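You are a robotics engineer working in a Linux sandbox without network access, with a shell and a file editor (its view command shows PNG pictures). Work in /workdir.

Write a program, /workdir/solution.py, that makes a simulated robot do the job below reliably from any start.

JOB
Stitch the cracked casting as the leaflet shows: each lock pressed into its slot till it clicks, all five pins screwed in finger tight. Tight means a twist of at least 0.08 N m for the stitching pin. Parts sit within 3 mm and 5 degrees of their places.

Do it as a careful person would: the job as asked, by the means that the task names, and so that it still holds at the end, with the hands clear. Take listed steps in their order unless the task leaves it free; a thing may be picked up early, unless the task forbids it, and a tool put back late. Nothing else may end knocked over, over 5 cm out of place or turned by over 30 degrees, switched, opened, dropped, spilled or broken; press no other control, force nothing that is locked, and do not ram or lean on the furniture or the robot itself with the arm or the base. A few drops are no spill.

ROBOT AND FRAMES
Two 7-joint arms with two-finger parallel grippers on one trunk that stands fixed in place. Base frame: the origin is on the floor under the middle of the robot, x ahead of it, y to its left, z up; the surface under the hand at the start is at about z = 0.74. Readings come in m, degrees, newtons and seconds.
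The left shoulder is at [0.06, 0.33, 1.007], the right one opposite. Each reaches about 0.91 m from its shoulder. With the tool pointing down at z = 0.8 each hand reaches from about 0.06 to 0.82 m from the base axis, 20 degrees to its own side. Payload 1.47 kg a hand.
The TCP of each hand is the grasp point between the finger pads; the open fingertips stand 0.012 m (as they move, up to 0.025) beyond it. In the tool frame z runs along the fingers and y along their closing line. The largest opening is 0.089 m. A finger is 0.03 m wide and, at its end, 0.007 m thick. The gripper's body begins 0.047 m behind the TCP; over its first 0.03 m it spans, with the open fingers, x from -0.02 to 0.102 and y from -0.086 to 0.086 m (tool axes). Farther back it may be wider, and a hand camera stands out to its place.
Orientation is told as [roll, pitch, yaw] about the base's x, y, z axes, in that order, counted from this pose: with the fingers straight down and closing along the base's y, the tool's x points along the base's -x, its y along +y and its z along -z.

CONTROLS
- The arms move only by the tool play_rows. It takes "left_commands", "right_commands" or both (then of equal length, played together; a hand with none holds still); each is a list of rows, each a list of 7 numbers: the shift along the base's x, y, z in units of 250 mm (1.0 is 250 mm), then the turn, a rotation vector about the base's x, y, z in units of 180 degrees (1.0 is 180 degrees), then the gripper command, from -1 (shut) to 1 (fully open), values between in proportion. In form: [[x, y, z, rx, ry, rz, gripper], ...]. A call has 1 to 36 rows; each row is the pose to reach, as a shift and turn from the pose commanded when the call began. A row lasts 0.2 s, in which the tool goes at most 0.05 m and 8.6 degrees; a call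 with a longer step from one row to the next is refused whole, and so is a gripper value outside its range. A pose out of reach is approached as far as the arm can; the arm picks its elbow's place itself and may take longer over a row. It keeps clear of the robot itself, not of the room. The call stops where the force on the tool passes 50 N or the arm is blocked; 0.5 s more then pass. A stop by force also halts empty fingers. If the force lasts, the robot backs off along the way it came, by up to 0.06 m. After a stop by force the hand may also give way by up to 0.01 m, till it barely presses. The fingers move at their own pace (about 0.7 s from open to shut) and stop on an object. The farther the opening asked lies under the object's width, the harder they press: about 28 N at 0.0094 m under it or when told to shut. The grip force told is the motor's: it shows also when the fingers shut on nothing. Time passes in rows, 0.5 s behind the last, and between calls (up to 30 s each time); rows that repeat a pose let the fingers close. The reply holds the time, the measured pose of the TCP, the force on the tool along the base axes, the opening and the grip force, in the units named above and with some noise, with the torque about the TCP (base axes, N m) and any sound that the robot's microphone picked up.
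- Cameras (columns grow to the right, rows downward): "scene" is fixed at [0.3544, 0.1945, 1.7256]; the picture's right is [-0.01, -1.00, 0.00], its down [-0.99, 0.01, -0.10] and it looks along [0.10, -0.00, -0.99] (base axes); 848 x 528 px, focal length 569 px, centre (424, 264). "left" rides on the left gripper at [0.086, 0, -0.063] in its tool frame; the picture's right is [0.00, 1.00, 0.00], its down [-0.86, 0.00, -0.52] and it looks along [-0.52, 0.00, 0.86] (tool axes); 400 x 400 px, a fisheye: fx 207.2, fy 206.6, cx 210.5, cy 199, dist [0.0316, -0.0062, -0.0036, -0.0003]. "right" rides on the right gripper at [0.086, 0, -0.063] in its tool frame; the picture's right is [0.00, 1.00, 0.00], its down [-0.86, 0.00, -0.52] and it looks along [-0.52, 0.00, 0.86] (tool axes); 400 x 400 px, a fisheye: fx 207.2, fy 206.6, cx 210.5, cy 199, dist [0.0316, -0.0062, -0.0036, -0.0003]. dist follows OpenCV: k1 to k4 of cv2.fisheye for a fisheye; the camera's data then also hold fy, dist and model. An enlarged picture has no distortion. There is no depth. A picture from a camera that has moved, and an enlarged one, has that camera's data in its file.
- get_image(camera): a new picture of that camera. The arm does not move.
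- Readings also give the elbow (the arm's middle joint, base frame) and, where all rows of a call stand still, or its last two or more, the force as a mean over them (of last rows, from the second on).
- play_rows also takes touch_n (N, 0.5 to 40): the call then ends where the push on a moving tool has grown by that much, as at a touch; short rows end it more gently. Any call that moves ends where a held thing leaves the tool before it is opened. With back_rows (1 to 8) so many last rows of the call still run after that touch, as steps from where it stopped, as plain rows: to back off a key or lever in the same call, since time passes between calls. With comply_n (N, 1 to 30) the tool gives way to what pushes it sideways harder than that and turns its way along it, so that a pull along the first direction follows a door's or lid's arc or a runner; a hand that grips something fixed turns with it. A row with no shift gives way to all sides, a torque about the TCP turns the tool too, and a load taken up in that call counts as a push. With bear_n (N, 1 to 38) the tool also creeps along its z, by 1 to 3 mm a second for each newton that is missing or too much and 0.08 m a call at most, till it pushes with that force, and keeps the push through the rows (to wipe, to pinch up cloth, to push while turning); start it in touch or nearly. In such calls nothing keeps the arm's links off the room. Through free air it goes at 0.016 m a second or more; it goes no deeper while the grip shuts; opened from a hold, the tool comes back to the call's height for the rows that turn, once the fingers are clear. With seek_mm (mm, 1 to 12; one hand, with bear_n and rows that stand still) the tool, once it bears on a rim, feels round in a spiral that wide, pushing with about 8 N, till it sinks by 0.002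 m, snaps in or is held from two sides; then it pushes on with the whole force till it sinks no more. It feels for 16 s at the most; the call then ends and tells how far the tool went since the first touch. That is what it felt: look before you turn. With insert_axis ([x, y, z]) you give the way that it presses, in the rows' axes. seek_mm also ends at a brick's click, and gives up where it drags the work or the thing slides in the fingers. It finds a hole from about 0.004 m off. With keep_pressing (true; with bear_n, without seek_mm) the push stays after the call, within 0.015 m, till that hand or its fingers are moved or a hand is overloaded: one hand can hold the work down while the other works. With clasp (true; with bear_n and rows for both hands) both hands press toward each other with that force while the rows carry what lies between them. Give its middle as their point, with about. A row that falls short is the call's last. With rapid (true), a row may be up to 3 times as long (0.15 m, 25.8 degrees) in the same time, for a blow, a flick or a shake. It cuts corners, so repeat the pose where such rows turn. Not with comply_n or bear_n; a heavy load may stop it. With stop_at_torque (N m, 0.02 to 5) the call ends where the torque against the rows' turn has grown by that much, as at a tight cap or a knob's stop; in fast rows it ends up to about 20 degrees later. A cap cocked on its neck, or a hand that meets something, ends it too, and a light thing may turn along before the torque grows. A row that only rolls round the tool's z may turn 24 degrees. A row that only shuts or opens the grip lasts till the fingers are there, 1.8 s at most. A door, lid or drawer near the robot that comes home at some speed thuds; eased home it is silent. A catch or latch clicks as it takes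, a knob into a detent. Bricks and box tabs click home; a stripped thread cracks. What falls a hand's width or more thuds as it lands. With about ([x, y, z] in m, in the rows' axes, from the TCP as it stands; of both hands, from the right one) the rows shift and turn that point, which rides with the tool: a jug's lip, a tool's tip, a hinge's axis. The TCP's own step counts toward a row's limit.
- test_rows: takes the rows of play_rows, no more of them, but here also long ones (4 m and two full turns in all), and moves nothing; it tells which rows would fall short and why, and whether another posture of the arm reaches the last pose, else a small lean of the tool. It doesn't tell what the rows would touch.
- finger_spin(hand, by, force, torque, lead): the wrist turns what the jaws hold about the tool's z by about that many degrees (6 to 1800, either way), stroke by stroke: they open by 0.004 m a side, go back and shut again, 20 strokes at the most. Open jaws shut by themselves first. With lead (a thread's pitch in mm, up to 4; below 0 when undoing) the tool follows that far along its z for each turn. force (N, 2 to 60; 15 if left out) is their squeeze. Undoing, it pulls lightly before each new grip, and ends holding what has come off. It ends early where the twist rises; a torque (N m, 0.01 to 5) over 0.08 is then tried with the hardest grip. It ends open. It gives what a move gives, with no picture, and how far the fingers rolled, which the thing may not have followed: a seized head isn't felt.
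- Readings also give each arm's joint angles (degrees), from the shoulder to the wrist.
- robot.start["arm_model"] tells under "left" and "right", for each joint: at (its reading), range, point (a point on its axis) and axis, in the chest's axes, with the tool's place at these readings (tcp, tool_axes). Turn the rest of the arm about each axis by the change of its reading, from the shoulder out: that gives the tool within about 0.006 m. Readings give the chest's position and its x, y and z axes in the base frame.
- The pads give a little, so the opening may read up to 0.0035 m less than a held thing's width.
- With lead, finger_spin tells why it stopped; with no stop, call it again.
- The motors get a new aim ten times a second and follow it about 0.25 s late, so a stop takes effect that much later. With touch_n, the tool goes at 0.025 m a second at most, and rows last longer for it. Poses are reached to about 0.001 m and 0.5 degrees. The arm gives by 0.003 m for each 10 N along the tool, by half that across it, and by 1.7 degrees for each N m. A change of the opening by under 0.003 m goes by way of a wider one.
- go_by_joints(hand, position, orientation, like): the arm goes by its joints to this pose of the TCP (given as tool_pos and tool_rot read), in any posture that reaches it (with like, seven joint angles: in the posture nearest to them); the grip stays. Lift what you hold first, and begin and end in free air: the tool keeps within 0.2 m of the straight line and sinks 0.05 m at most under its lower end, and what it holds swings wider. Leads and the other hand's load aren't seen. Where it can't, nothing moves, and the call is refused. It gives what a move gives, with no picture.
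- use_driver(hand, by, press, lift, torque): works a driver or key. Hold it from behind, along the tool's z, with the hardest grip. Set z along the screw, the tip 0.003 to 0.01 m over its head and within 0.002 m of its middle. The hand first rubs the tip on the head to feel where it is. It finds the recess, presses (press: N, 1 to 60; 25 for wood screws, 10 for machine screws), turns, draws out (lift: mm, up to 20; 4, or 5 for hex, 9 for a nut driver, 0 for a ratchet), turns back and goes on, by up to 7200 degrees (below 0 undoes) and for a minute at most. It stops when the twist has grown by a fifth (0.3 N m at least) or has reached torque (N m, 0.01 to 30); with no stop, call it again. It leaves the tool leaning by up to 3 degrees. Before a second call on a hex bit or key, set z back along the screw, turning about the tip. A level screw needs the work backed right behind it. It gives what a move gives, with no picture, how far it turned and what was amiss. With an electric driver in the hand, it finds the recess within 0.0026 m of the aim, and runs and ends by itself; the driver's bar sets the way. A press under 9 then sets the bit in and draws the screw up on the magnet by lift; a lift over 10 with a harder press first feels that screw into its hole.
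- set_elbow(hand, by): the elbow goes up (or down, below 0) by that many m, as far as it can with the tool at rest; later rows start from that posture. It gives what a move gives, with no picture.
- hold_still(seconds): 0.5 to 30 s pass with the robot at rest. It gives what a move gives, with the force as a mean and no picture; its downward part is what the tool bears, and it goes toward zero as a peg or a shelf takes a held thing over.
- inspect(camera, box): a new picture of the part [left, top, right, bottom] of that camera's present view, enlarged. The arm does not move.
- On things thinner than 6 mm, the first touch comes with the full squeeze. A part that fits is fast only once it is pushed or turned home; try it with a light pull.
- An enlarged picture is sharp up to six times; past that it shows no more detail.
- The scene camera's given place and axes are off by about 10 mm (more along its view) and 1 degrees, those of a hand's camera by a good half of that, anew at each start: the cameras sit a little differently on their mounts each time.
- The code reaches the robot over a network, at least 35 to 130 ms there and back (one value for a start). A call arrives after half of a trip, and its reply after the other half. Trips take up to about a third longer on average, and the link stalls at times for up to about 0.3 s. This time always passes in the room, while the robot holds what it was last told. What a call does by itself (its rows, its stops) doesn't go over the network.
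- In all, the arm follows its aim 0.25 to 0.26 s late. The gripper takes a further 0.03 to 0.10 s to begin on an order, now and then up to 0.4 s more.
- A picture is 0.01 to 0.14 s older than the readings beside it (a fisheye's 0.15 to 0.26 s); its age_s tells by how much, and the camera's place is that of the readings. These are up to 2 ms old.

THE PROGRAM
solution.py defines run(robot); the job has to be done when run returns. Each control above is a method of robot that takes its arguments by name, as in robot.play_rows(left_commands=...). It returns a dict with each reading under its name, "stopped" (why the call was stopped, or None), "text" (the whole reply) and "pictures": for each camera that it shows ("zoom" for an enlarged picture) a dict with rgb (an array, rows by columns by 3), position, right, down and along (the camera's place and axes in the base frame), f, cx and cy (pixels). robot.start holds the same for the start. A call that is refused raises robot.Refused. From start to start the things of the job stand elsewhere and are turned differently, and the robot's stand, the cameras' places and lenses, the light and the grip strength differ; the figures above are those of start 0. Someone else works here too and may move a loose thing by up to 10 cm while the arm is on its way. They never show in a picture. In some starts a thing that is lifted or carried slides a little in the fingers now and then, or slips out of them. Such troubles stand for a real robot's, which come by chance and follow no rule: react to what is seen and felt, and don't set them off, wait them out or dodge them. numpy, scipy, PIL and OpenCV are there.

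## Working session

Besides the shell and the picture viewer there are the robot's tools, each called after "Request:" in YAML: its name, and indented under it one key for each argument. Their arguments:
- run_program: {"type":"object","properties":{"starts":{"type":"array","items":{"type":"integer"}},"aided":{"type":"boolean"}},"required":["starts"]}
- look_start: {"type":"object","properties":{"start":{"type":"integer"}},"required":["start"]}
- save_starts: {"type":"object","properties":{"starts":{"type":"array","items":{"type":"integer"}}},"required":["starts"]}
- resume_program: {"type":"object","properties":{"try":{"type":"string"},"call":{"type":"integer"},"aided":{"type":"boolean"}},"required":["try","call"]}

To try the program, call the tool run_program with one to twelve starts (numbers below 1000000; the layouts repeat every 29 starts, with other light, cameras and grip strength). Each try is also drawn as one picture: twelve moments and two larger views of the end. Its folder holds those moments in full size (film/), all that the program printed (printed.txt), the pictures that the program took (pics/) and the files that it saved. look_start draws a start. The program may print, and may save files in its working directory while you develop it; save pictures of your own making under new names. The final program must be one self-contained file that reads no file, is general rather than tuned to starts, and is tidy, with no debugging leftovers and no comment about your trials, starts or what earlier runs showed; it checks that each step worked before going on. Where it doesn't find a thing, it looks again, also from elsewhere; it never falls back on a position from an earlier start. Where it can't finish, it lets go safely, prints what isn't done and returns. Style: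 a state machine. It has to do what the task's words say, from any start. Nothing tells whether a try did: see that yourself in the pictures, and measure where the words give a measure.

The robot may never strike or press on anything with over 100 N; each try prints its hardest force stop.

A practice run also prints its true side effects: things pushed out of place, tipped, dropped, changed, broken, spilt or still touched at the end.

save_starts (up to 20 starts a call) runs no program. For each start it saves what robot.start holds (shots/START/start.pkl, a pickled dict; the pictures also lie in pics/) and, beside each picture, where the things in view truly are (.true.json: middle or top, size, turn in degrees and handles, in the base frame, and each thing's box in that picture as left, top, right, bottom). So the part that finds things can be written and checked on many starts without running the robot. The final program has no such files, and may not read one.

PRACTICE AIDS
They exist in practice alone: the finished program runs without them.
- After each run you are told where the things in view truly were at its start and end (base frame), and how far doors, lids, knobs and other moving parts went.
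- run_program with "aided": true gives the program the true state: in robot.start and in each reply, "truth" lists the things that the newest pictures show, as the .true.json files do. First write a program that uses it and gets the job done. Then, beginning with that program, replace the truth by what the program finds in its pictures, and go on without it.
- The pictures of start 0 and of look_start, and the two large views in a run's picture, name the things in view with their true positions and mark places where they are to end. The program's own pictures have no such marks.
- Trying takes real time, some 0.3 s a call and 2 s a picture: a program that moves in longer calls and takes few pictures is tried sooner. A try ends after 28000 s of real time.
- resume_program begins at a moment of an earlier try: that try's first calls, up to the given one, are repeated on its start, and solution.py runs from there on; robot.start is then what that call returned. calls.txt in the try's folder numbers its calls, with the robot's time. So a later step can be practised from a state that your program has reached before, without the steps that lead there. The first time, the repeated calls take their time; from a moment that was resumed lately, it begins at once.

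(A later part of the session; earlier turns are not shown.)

View /workdir/runs/030_start162/film.png

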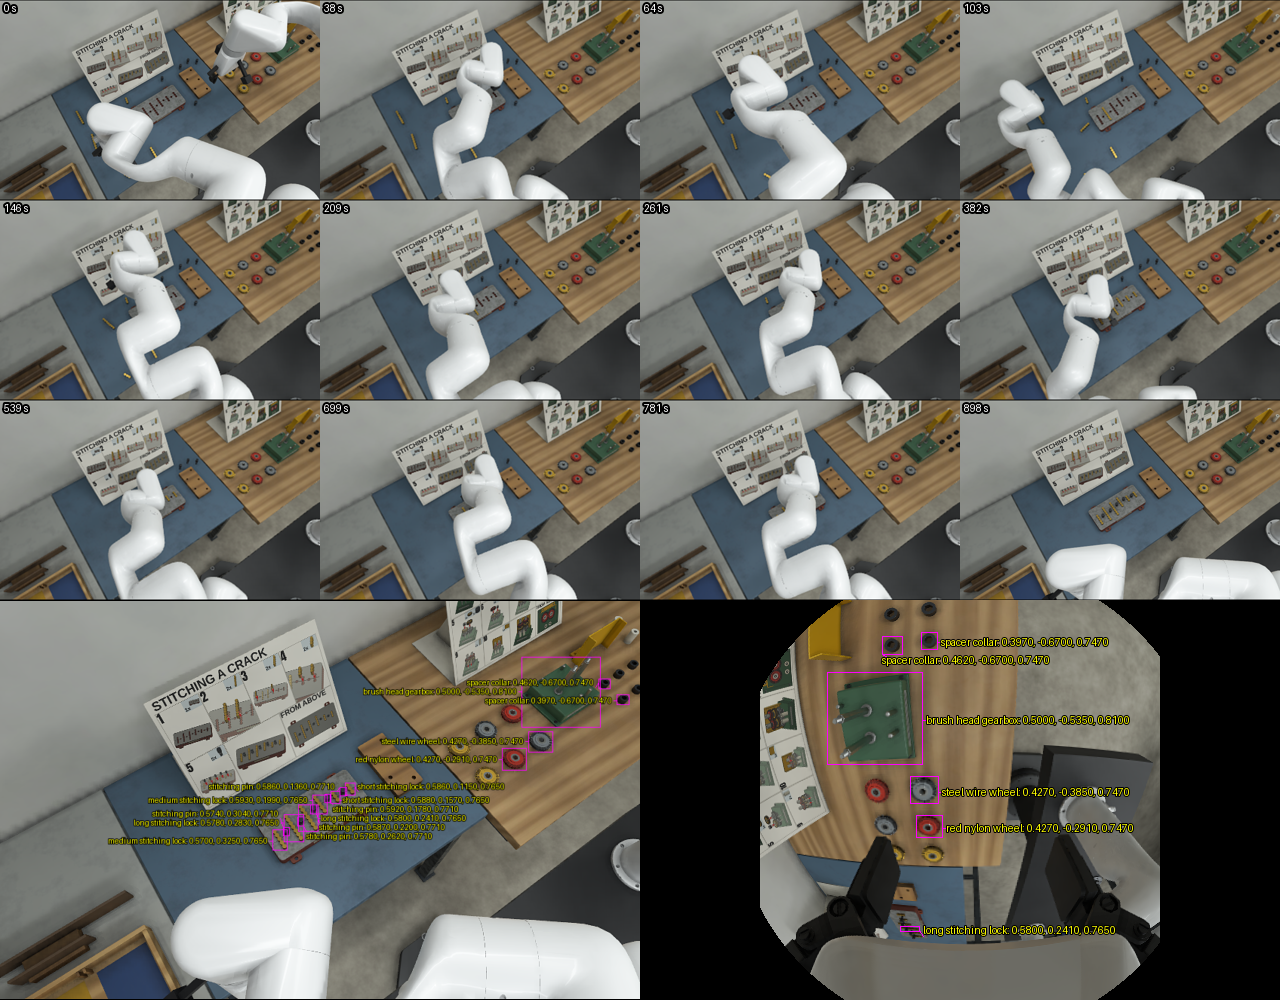

